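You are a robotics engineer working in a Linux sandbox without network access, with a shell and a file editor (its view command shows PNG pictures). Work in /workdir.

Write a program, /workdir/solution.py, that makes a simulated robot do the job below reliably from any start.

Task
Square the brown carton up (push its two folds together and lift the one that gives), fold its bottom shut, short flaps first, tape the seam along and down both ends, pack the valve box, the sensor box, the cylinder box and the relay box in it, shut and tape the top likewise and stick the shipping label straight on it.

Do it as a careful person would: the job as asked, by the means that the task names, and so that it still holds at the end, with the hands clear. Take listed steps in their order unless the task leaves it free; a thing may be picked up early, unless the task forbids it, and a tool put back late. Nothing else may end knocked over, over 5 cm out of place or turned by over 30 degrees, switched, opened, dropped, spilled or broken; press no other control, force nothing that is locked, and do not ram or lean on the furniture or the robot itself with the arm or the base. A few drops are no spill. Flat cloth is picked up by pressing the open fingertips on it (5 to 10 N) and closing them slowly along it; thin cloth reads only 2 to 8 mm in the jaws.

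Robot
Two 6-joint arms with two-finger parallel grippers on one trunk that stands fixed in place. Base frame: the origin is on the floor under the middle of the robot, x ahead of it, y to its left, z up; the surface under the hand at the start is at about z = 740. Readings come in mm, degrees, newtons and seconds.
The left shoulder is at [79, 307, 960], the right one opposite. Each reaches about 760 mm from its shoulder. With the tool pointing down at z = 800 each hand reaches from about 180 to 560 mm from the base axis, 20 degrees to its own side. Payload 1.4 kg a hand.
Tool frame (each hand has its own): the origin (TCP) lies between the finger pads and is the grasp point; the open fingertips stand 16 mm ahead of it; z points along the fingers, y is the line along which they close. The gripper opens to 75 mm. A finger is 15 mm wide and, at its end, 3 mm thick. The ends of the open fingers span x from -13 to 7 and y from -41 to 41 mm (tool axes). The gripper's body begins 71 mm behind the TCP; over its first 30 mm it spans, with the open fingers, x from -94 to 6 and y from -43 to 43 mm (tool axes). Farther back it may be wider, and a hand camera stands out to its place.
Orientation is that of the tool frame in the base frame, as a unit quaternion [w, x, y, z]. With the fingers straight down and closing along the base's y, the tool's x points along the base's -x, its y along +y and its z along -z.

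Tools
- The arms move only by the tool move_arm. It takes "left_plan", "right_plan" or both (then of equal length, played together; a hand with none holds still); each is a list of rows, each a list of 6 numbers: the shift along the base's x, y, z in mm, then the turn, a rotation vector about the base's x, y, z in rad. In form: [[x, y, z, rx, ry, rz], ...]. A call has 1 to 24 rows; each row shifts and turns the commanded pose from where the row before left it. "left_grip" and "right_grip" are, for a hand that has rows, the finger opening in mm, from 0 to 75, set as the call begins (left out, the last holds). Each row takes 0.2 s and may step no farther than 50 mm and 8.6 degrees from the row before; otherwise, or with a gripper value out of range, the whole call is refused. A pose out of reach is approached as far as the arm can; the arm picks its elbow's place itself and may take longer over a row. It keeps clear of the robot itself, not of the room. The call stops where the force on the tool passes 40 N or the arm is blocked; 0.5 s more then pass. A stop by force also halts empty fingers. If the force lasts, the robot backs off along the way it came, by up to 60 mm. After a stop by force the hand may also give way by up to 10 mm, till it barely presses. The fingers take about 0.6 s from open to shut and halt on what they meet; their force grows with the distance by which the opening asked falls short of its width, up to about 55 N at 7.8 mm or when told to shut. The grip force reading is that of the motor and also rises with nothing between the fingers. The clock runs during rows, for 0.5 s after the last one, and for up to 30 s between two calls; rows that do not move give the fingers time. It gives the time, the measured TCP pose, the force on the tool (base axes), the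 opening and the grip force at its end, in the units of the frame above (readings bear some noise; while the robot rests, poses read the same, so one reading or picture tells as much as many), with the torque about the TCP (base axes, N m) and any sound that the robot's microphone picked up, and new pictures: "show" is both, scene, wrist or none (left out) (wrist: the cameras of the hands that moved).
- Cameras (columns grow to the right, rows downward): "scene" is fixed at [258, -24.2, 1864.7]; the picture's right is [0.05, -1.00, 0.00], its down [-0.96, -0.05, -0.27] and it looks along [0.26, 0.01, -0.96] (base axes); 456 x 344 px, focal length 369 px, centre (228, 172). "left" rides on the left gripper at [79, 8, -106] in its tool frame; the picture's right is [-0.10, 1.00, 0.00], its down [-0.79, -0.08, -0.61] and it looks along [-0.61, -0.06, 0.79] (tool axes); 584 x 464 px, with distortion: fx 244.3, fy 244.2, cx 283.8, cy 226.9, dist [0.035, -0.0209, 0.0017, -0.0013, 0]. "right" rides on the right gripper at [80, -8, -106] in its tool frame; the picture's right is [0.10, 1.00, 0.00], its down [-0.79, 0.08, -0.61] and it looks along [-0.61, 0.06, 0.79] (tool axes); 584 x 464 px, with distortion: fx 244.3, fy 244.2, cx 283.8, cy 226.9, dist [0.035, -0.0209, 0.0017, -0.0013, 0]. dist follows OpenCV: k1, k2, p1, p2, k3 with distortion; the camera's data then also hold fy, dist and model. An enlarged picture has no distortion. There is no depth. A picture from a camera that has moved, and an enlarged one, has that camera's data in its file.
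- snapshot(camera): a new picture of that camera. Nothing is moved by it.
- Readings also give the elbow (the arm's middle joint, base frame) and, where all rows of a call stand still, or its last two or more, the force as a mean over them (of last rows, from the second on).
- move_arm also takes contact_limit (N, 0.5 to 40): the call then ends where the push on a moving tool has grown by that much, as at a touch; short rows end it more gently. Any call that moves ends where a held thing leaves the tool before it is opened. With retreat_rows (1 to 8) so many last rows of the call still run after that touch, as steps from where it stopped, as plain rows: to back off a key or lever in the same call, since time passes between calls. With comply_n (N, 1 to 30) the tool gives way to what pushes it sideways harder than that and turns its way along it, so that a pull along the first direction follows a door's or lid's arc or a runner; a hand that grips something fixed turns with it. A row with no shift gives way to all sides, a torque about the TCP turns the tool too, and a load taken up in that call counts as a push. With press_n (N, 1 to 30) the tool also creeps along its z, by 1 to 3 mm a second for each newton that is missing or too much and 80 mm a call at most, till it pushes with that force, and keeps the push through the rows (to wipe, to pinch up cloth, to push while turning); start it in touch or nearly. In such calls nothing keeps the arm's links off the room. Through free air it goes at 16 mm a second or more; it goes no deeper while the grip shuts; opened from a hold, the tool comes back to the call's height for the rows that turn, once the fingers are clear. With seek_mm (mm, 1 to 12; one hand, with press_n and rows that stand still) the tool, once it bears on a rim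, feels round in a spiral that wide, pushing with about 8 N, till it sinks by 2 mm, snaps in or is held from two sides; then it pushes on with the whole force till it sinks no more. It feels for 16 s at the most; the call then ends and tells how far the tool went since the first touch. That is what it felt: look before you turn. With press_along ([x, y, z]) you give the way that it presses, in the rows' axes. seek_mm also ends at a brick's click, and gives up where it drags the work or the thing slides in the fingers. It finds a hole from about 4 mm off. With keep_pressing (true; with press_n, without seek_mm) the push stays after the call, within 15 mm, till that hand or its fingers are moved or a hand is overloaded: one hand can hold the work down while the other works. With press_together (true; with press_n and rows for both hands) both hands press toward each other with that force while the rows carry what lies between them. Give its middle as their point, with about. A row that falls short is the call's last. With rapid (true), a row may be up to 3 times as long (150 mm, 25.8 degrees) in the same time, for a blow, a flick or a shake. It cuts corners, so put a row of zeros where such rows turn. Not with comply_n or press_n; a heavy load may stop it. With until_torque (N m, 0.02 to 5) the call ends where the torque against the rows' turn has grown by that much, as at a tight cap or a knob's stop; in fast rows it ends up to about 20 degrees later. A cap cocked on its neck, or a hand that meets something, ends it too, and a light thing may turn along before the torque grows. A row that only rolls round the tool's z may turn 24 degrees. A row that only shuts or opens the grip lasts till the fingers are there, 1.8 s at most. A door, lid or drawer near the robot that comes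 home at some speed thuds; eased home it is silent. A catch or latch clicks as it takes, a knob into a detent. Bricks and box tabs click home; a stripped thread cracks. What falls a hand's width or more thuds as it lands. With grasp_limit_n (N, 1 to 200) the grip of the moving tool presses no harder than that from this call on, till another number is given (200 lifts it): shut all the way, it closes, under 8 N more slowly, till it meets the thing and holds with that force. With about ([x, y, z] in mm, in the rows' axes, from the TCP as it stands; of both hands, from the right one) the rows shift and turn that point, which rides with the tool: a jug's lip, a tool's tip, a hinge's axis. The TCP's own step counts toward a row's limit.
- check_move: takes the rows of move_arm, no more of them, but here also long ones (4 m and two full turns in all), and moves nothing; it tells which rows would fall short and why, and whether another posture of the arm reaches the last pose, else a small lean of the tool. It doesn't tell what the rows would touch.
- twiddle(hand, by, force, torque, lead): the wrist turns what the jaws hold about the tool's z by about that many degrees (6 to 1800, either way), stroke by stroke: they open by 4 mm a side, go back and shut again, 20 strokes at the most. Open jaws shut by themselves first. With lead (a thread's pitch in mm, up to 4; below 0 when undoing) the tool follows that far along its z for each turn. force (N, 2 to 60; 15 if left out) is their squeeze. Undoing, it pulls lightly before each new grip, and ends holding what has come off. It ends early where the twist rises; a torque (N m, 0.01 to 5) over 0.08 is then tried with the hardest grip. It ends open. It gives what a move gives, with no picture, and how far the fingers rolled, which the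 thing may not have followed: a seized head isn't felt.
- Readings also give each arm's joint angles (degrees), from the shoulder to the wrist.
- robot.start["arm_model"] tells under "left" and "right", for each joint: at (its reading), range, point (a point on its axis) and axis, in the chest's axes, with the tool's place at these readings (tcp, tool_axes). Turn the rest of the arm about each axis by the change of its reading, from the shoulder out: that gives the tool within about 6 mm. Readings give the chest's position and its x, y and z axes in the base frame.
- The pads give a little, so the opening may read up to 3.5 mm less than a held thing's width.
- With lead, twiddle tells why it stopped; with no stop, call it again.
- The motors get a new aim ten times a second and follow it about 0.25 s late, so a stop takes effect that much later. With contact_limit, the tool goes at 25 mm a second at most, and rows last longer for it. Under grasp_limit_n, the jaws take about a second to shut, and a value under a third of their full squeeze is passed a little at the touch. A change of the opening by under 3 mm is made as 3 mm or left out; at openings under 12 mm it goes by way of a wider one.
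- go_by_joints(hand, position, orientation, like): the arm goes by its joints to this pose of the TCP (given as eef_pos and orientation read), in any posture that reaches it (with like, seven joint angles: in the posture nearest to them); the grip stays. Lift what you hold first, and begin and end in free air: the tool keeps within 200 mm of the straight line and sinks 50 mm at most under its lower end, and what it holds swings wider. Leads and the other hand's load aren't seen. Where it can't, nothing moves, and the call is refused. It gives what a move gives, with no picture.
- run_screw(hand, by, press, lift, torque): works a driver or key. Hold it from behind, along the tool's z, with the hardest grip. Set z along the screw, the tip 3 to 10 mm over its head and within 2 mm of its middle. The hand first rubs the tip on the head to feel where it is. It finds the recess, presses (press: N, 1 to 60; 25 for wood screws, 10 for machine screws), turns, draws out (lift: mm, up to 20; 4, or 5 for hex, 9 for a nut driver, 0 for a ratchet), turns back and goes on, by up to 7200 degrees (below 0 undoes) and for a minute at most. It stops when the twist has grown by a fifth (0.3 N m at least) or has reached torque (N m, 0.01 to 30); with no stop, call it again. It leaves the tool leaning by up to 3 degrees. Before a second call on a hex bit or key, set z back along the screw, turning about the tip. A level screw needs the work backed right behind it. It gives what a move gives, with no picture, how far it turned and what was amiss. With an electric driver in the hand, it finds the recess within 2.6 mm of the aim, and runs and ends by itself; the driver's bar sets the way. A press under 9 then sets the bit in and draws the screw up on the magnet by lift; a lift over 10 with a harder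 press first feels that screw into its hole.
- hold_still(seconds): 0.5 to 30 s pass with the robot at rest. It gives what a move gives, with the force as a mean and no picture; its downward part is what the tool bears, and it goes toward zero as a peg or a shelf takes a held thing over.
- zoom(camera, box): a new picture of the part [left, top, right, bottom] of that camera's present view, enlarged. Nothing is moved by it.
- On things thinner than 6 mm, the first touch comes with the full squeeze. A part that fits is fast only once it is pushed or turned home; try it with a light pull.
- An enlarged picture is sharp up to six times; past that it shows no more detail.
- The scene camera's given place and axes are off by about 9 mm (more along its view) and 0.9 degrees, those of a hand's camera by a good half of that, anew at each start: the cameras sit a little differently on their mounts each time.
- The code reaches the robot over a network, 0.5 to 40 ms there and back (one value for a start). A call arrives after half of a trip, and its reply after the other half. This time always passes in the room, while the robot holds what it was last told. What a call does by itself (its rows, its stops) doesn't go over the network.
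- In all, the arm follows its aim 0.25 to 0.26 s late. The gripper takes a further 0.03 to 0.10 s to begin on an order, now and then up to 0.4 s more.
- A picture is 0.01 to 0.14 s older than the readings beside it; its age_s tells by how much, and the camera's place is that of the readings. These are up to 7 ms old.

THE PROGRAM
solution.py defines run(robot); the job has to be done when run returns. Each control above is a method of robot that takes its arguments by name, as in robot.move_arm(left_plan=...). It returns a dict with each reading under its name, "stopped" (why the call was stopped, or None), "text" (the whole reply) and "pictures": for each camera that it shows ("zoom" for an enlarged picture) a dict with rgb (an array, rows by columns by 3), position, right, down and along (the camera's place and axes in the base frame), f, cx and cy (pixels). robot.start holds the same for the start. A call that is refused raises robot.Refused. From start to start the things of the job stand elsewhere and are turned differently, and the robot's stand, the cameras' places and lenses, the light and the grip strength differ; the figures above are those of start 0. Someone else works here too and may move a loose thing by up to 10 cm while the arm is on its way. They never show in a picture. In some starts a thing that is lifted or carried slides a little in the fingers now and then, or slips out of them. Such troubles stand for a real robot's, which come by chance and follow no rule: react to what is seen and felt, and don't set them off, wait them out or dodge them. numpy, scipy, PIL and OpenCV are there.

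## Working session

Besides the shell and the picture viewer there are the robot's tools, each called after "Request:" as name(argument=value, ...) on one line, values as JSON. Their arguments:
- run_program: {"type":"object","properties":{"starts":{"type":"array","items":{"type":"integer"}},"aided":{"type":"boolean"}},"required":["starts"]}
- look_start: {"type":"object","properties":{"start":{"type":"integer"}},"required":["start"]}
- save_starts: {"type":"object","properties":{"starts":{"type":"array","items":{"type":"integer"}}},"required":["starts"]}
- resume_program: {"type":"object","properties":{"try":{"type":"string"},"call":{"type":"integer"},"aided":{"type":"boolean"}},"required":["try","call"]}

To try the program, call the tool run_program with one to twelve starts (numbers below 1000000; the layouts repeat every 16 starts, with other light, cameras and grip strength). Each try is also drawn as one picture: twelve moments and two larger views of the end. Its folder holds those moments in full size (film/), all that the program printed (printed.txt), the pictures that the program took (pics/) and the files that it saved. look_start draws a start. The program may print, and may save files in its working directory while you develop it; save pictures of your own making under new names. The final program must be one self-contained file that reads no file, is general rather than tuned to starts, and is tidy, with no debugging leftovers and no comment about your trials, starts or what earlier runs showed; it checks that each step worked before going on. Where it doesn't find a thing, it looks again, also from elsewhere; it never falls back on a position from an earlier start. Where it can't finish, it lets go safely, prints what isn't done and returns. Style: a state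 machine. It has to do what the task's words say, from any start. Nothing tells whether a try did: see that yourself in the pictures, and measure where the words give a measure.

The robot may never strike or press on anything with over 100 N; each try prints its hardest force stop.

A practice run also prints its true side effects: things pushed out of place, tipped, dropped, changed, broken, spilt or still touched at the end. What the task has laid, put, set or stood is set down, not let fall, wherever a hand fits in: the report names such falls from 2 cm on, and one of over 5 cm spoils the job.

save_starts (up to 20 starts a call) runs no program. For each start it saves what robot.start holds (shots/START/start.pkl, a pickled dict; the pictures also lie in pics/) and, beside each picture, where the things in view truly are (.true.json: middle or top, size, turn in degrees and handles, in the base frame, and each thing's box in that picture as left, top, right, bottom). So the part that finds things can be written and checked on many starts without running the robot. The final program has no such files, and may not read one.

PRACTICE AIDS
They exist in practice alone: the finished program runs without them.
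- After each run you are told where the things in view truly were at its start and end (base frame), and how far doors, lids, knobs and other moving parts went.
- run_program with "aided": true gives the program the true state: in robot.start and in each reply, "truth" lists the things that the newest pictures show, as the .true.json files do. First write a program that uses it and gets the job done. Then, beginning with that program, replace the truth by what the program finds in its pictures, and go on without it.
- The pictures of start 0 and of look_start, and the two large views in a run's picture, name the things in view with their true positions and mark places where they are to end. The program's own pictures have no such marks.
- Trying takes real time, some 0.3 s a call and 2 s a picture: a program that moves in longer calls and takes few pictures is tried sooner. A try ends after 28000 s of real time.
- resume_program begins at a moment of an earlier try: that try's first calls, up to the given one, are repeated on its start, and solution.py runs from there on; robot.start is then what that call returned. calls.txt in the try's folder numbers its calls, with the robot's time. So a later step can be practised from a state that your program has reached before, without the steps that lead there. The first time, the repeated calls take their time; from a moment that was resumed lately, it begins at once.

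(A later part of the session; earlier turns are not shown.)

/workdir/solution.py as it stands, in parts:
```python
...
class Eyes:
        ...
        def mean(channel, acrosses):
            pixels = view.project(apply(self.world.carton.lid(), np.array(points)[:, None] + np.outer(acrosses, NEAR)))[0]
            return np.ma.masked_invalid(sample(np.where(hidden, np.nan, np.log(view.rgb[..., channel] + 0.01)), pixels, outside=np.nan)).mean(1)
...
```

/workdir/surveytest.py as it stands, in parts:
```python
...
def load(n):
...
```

View /workdir/v/a.png

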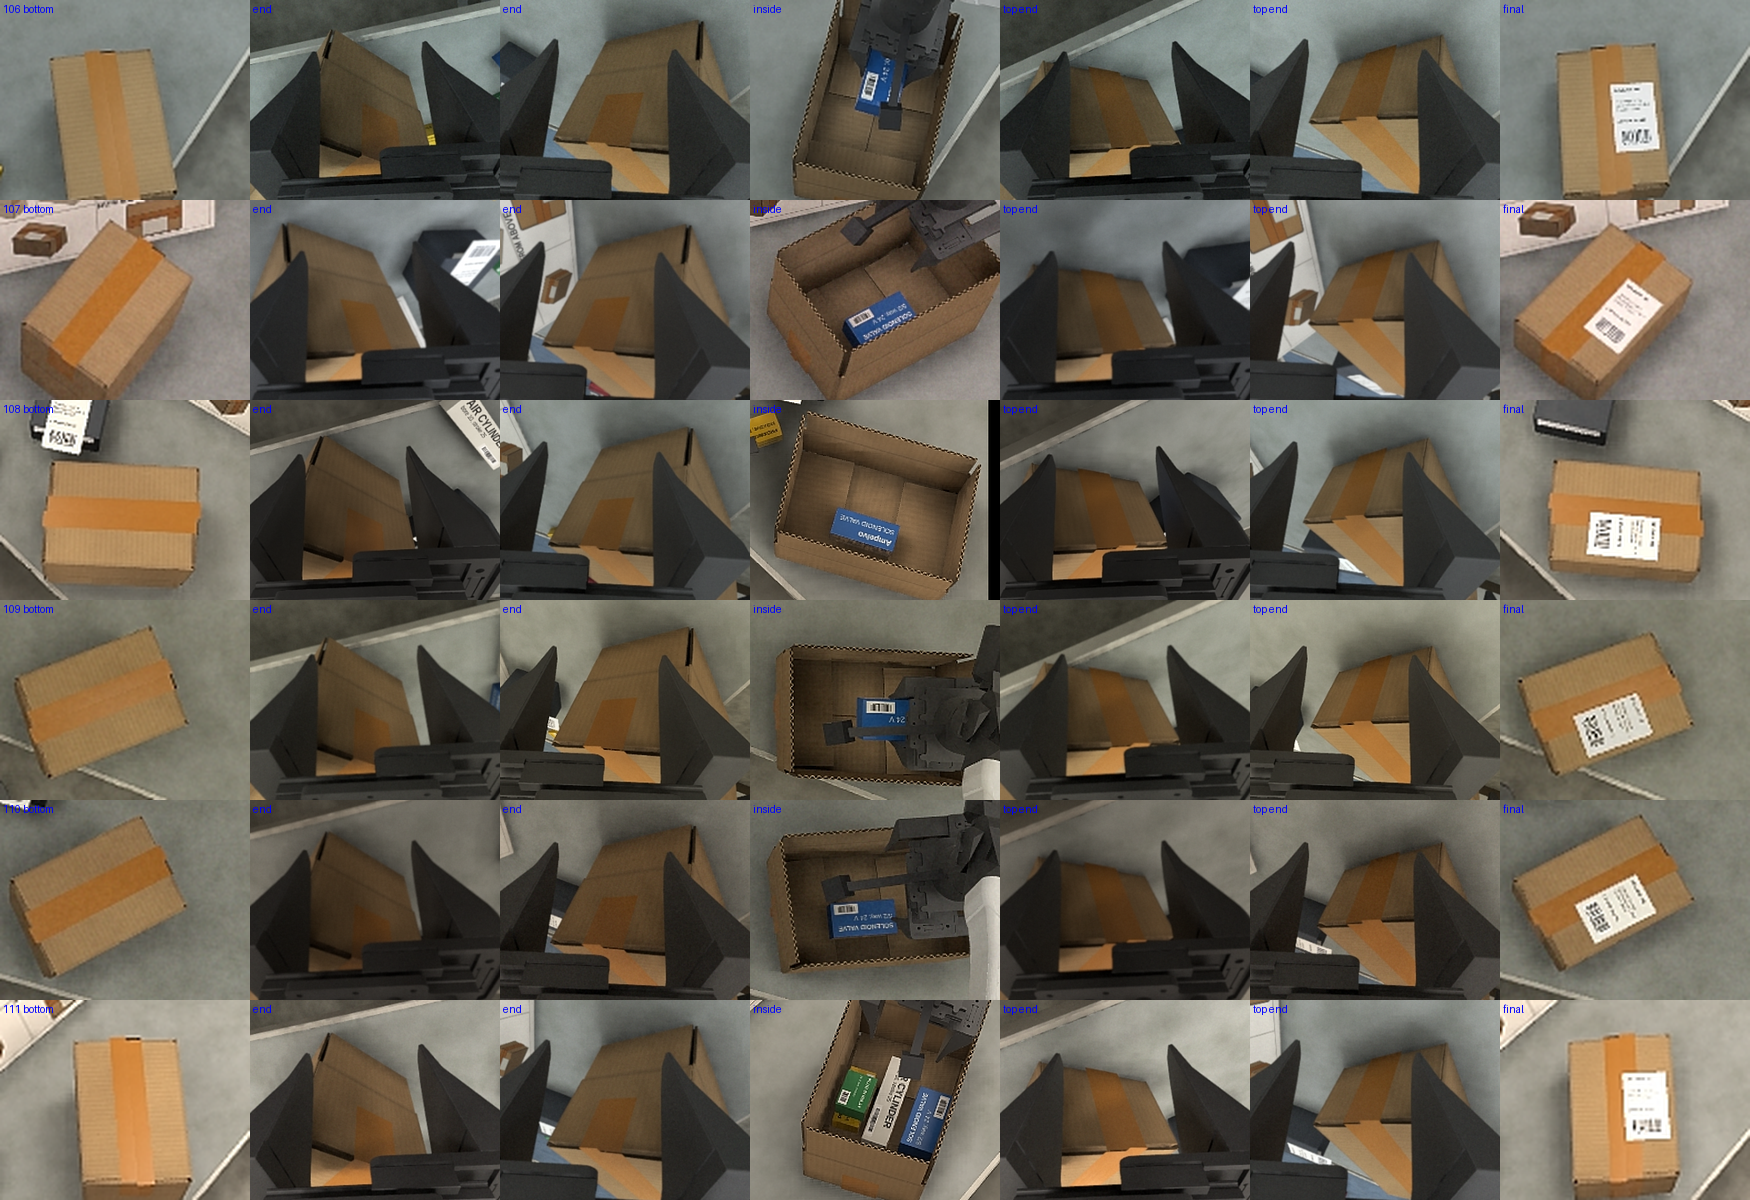

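View /workdir/v/b.png

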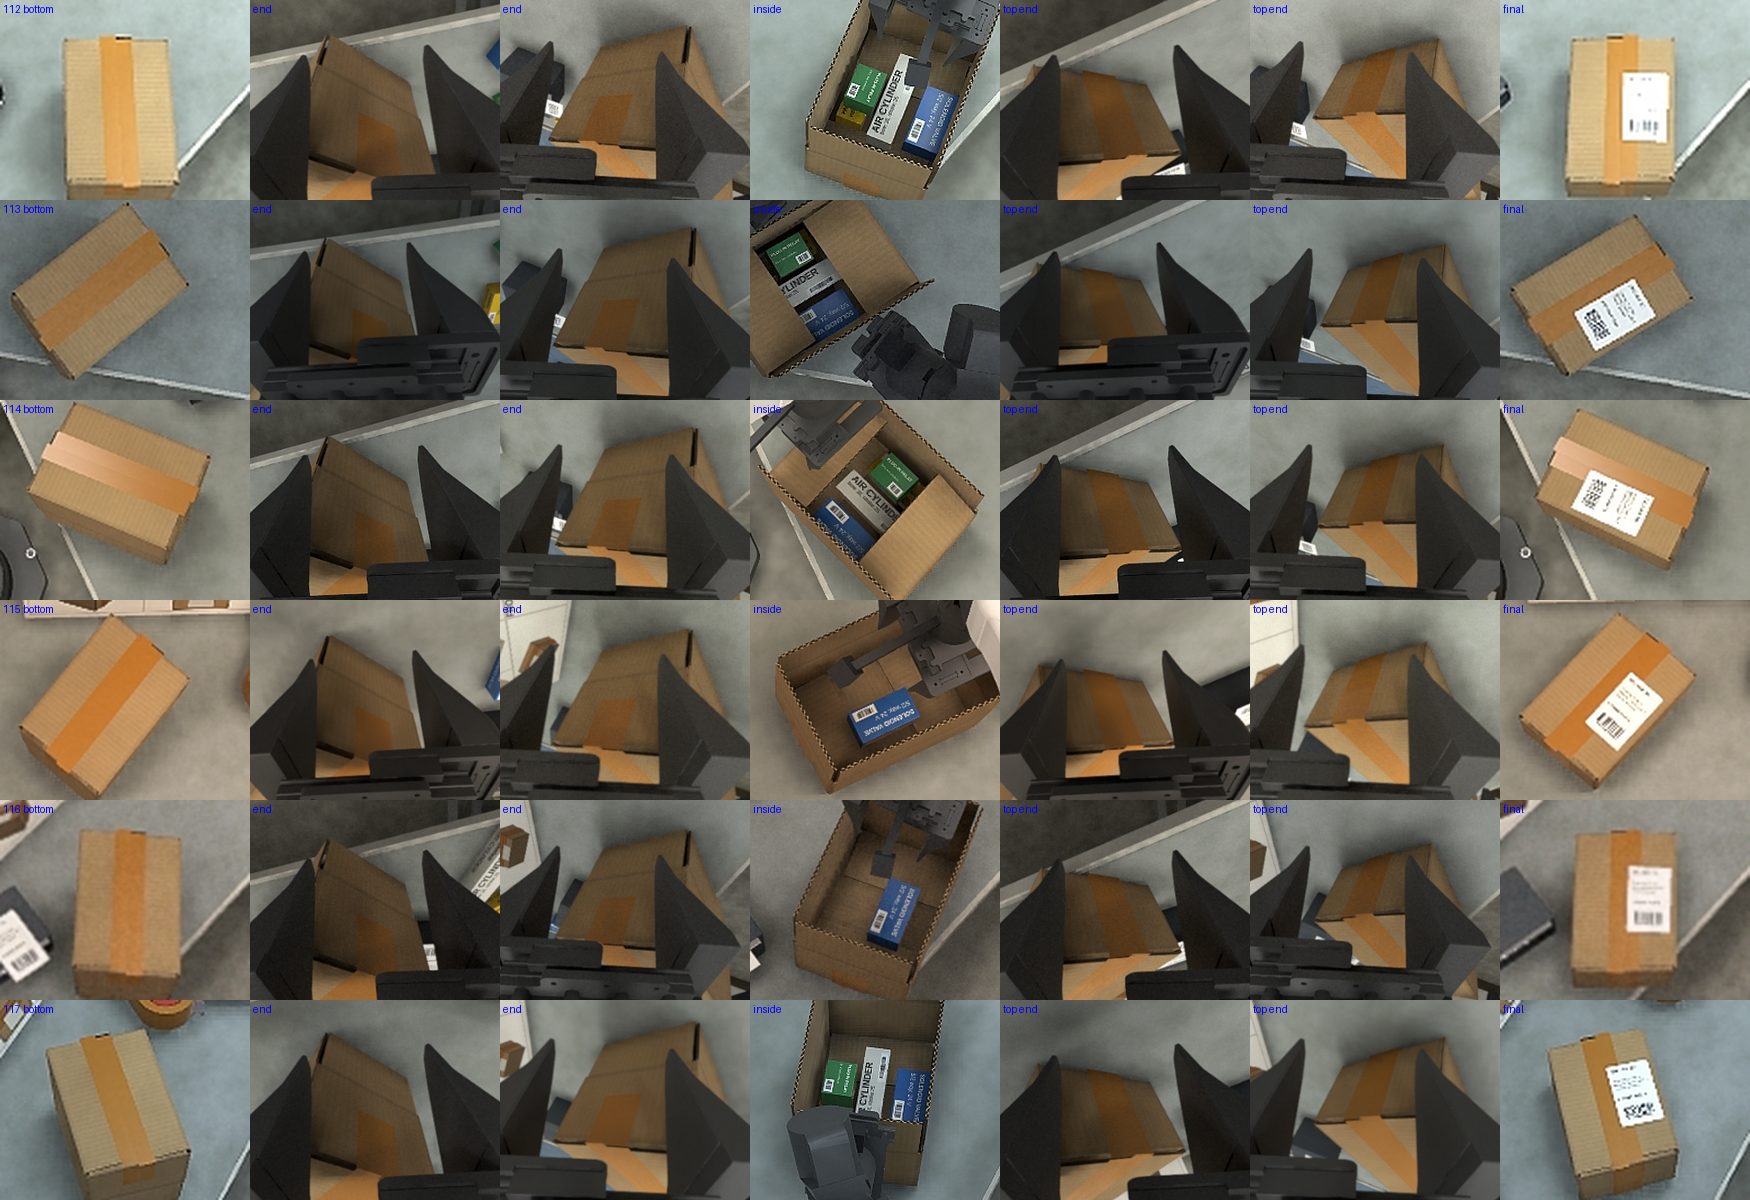

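```bash
cd /workdir && cat > proof2.py <<'EOF'
import glob,os,json,numpy as np
from PIL import Image,ImageDraw
def num(f): return int(os.path.basename(f).split('_')[0])
def kind(f): return os.path.basename(f)[:-4].split('_')[1]
def around(f,p,mm):
    c=json.load(open(f[:-4]+'.json')); w=np.array(p)-c['position']; d=w@c['along']
    u,v,h=c['cx']+c['f']*(w@c['right'])/d,c['cy']+c['f']*(w@c['down'])/d,c['f']*mm/d
    return Image.open(f).convert('RGB').crop((int(u-1.25*h),int(v-h),int(u+1.25*h),int(v+h)))
ins=[];fin=[]
for s in range(106,118):
    P=sorted(glob.glob(f'runs/117_start{s}/pics/*.png'),key=num); K=[kind(f) for f in P]
    ch=[i for i in range(len(P)-3) if K[i:i+4]==['scene','zoom','left','right'] and num(P[i])>150]
    def score(f):
        a=np.array(around(f,(440,-225,780),85)).astype(float)+1
        g=(a[...,1]>1.3*a[...,0])&(a[...,1]>1.2*a[...,2])&(a[...,1]>25)
        b=(a[...,2]>1.5*a[...,0])&(a[...,2]>1.15*a[...,1])&(a[...,2]>25)
        return np.sqrt(g.mean()*b.mean())*min(g.mean(),b.mean())
    f=max((f for f in P[ch[0]:ch[-1]] if kind(f) in('zoom','scene')),key=score)
    ins.append((f'{s} #{num(f)}',around(f,(440,-225,800),130)))
    fin.append((f'{s}',Image.open([f for f in P if kind(f)=='scene'][-1]).convert('RGB')))
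for name,L,(W,H) in (('c',ins,(420,336)),('d',fin,(456,344))):
    o=Image.new('RGB',(4*W,3*H))
    for i,(t,im) in enumerate(L):
        im=im.resize((W,H),Image.LANCZOS); ImageDraw.Draw(im).text((3,3),t,fill=(255,255,0)); o.paste(im,(i%4*W,i//4*H))
    o.save(f'v/{name}.png')
EOF
rm -f v/c.png v/d.png; ./py proof2.py; ls -la v/c.png v/d.png; ls runs/117_start112; for s in $(seq 106 117); do echo "== $s"; cat runs/117_start$s/printed.txt; done; cmp solution.py cand_117.py && echo same
```

```text
-rw-r--r-- 1 agent agent 2083918 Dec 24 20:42 v/c.png
-rw-r--r-- 1 agent agent 2915767 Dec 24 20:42 v/d.png
calls.txt
film
film.png
pics
printed.txt
solution.py
== 106
pack: no clear way to take the sensor box
all done
== 107
all done
== 108
slide: the grip missed the valve box
all done
== 109
all done
== 110
slide: the grip missed the cylinder box
all done
== 111
all done
== 112
slide: the arm was stopped (stopped in row 3 (left hand): the held thing left the tool; the commanded pose is now the measured one)
all done
== 113
all done
== 114
all done
== 115
pack: no clear way to take the cylinder box
all done
== 116
check_tape: the arm was stopped (stopped in row 11 (right hand): the held thing left the tool; the commanded pose is now the measured one)
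all done
== 117
square: the carton did not give
pack: the grip missed the valve box
all done
same
```

View /workdir/v/c.png

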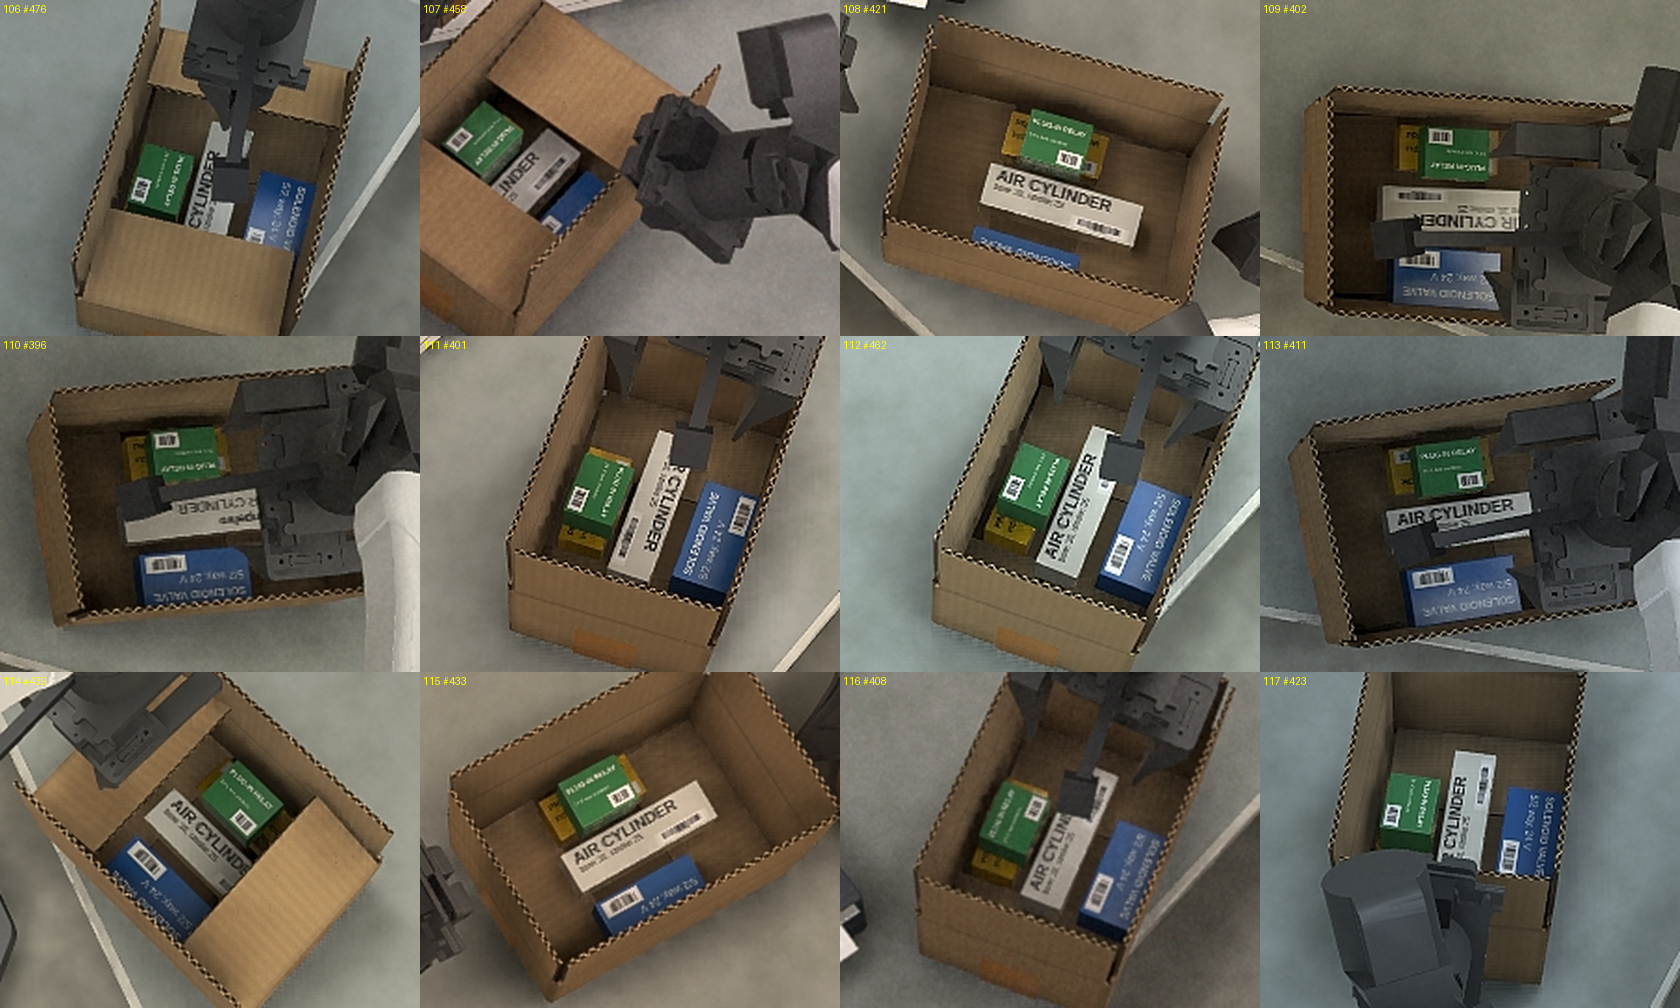

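View /workdir/v/d.png

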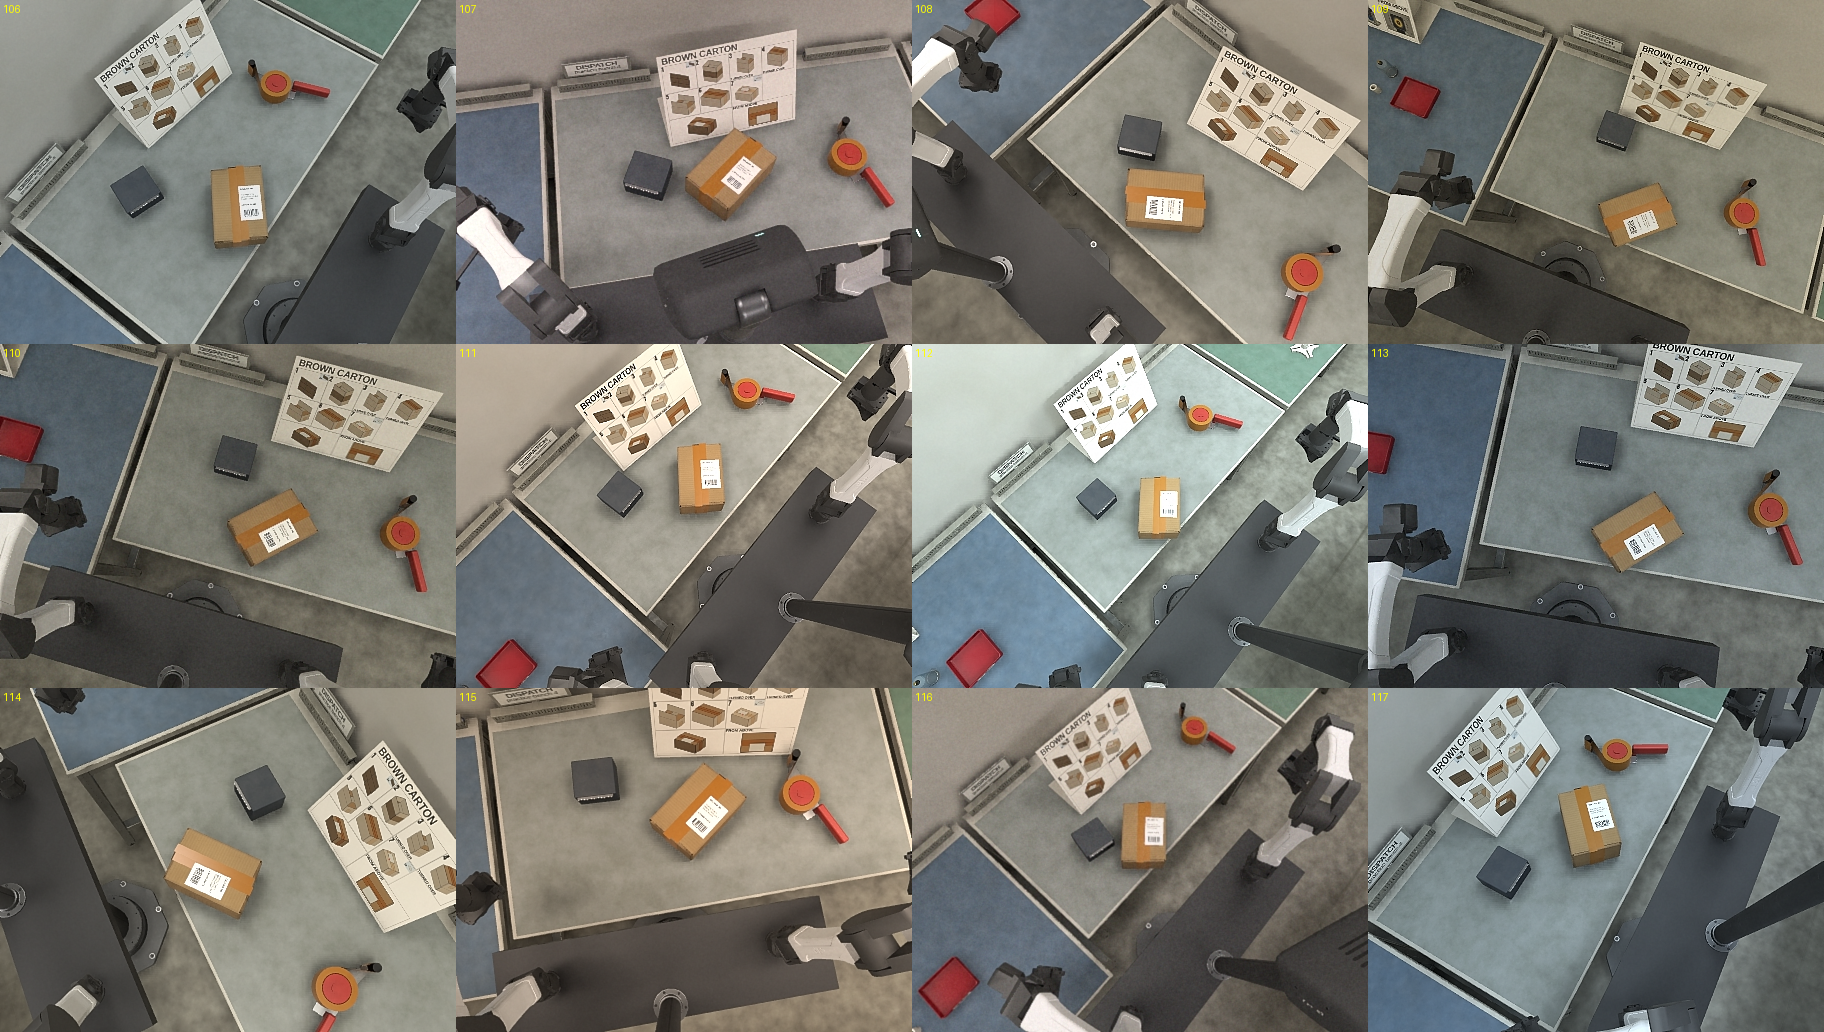

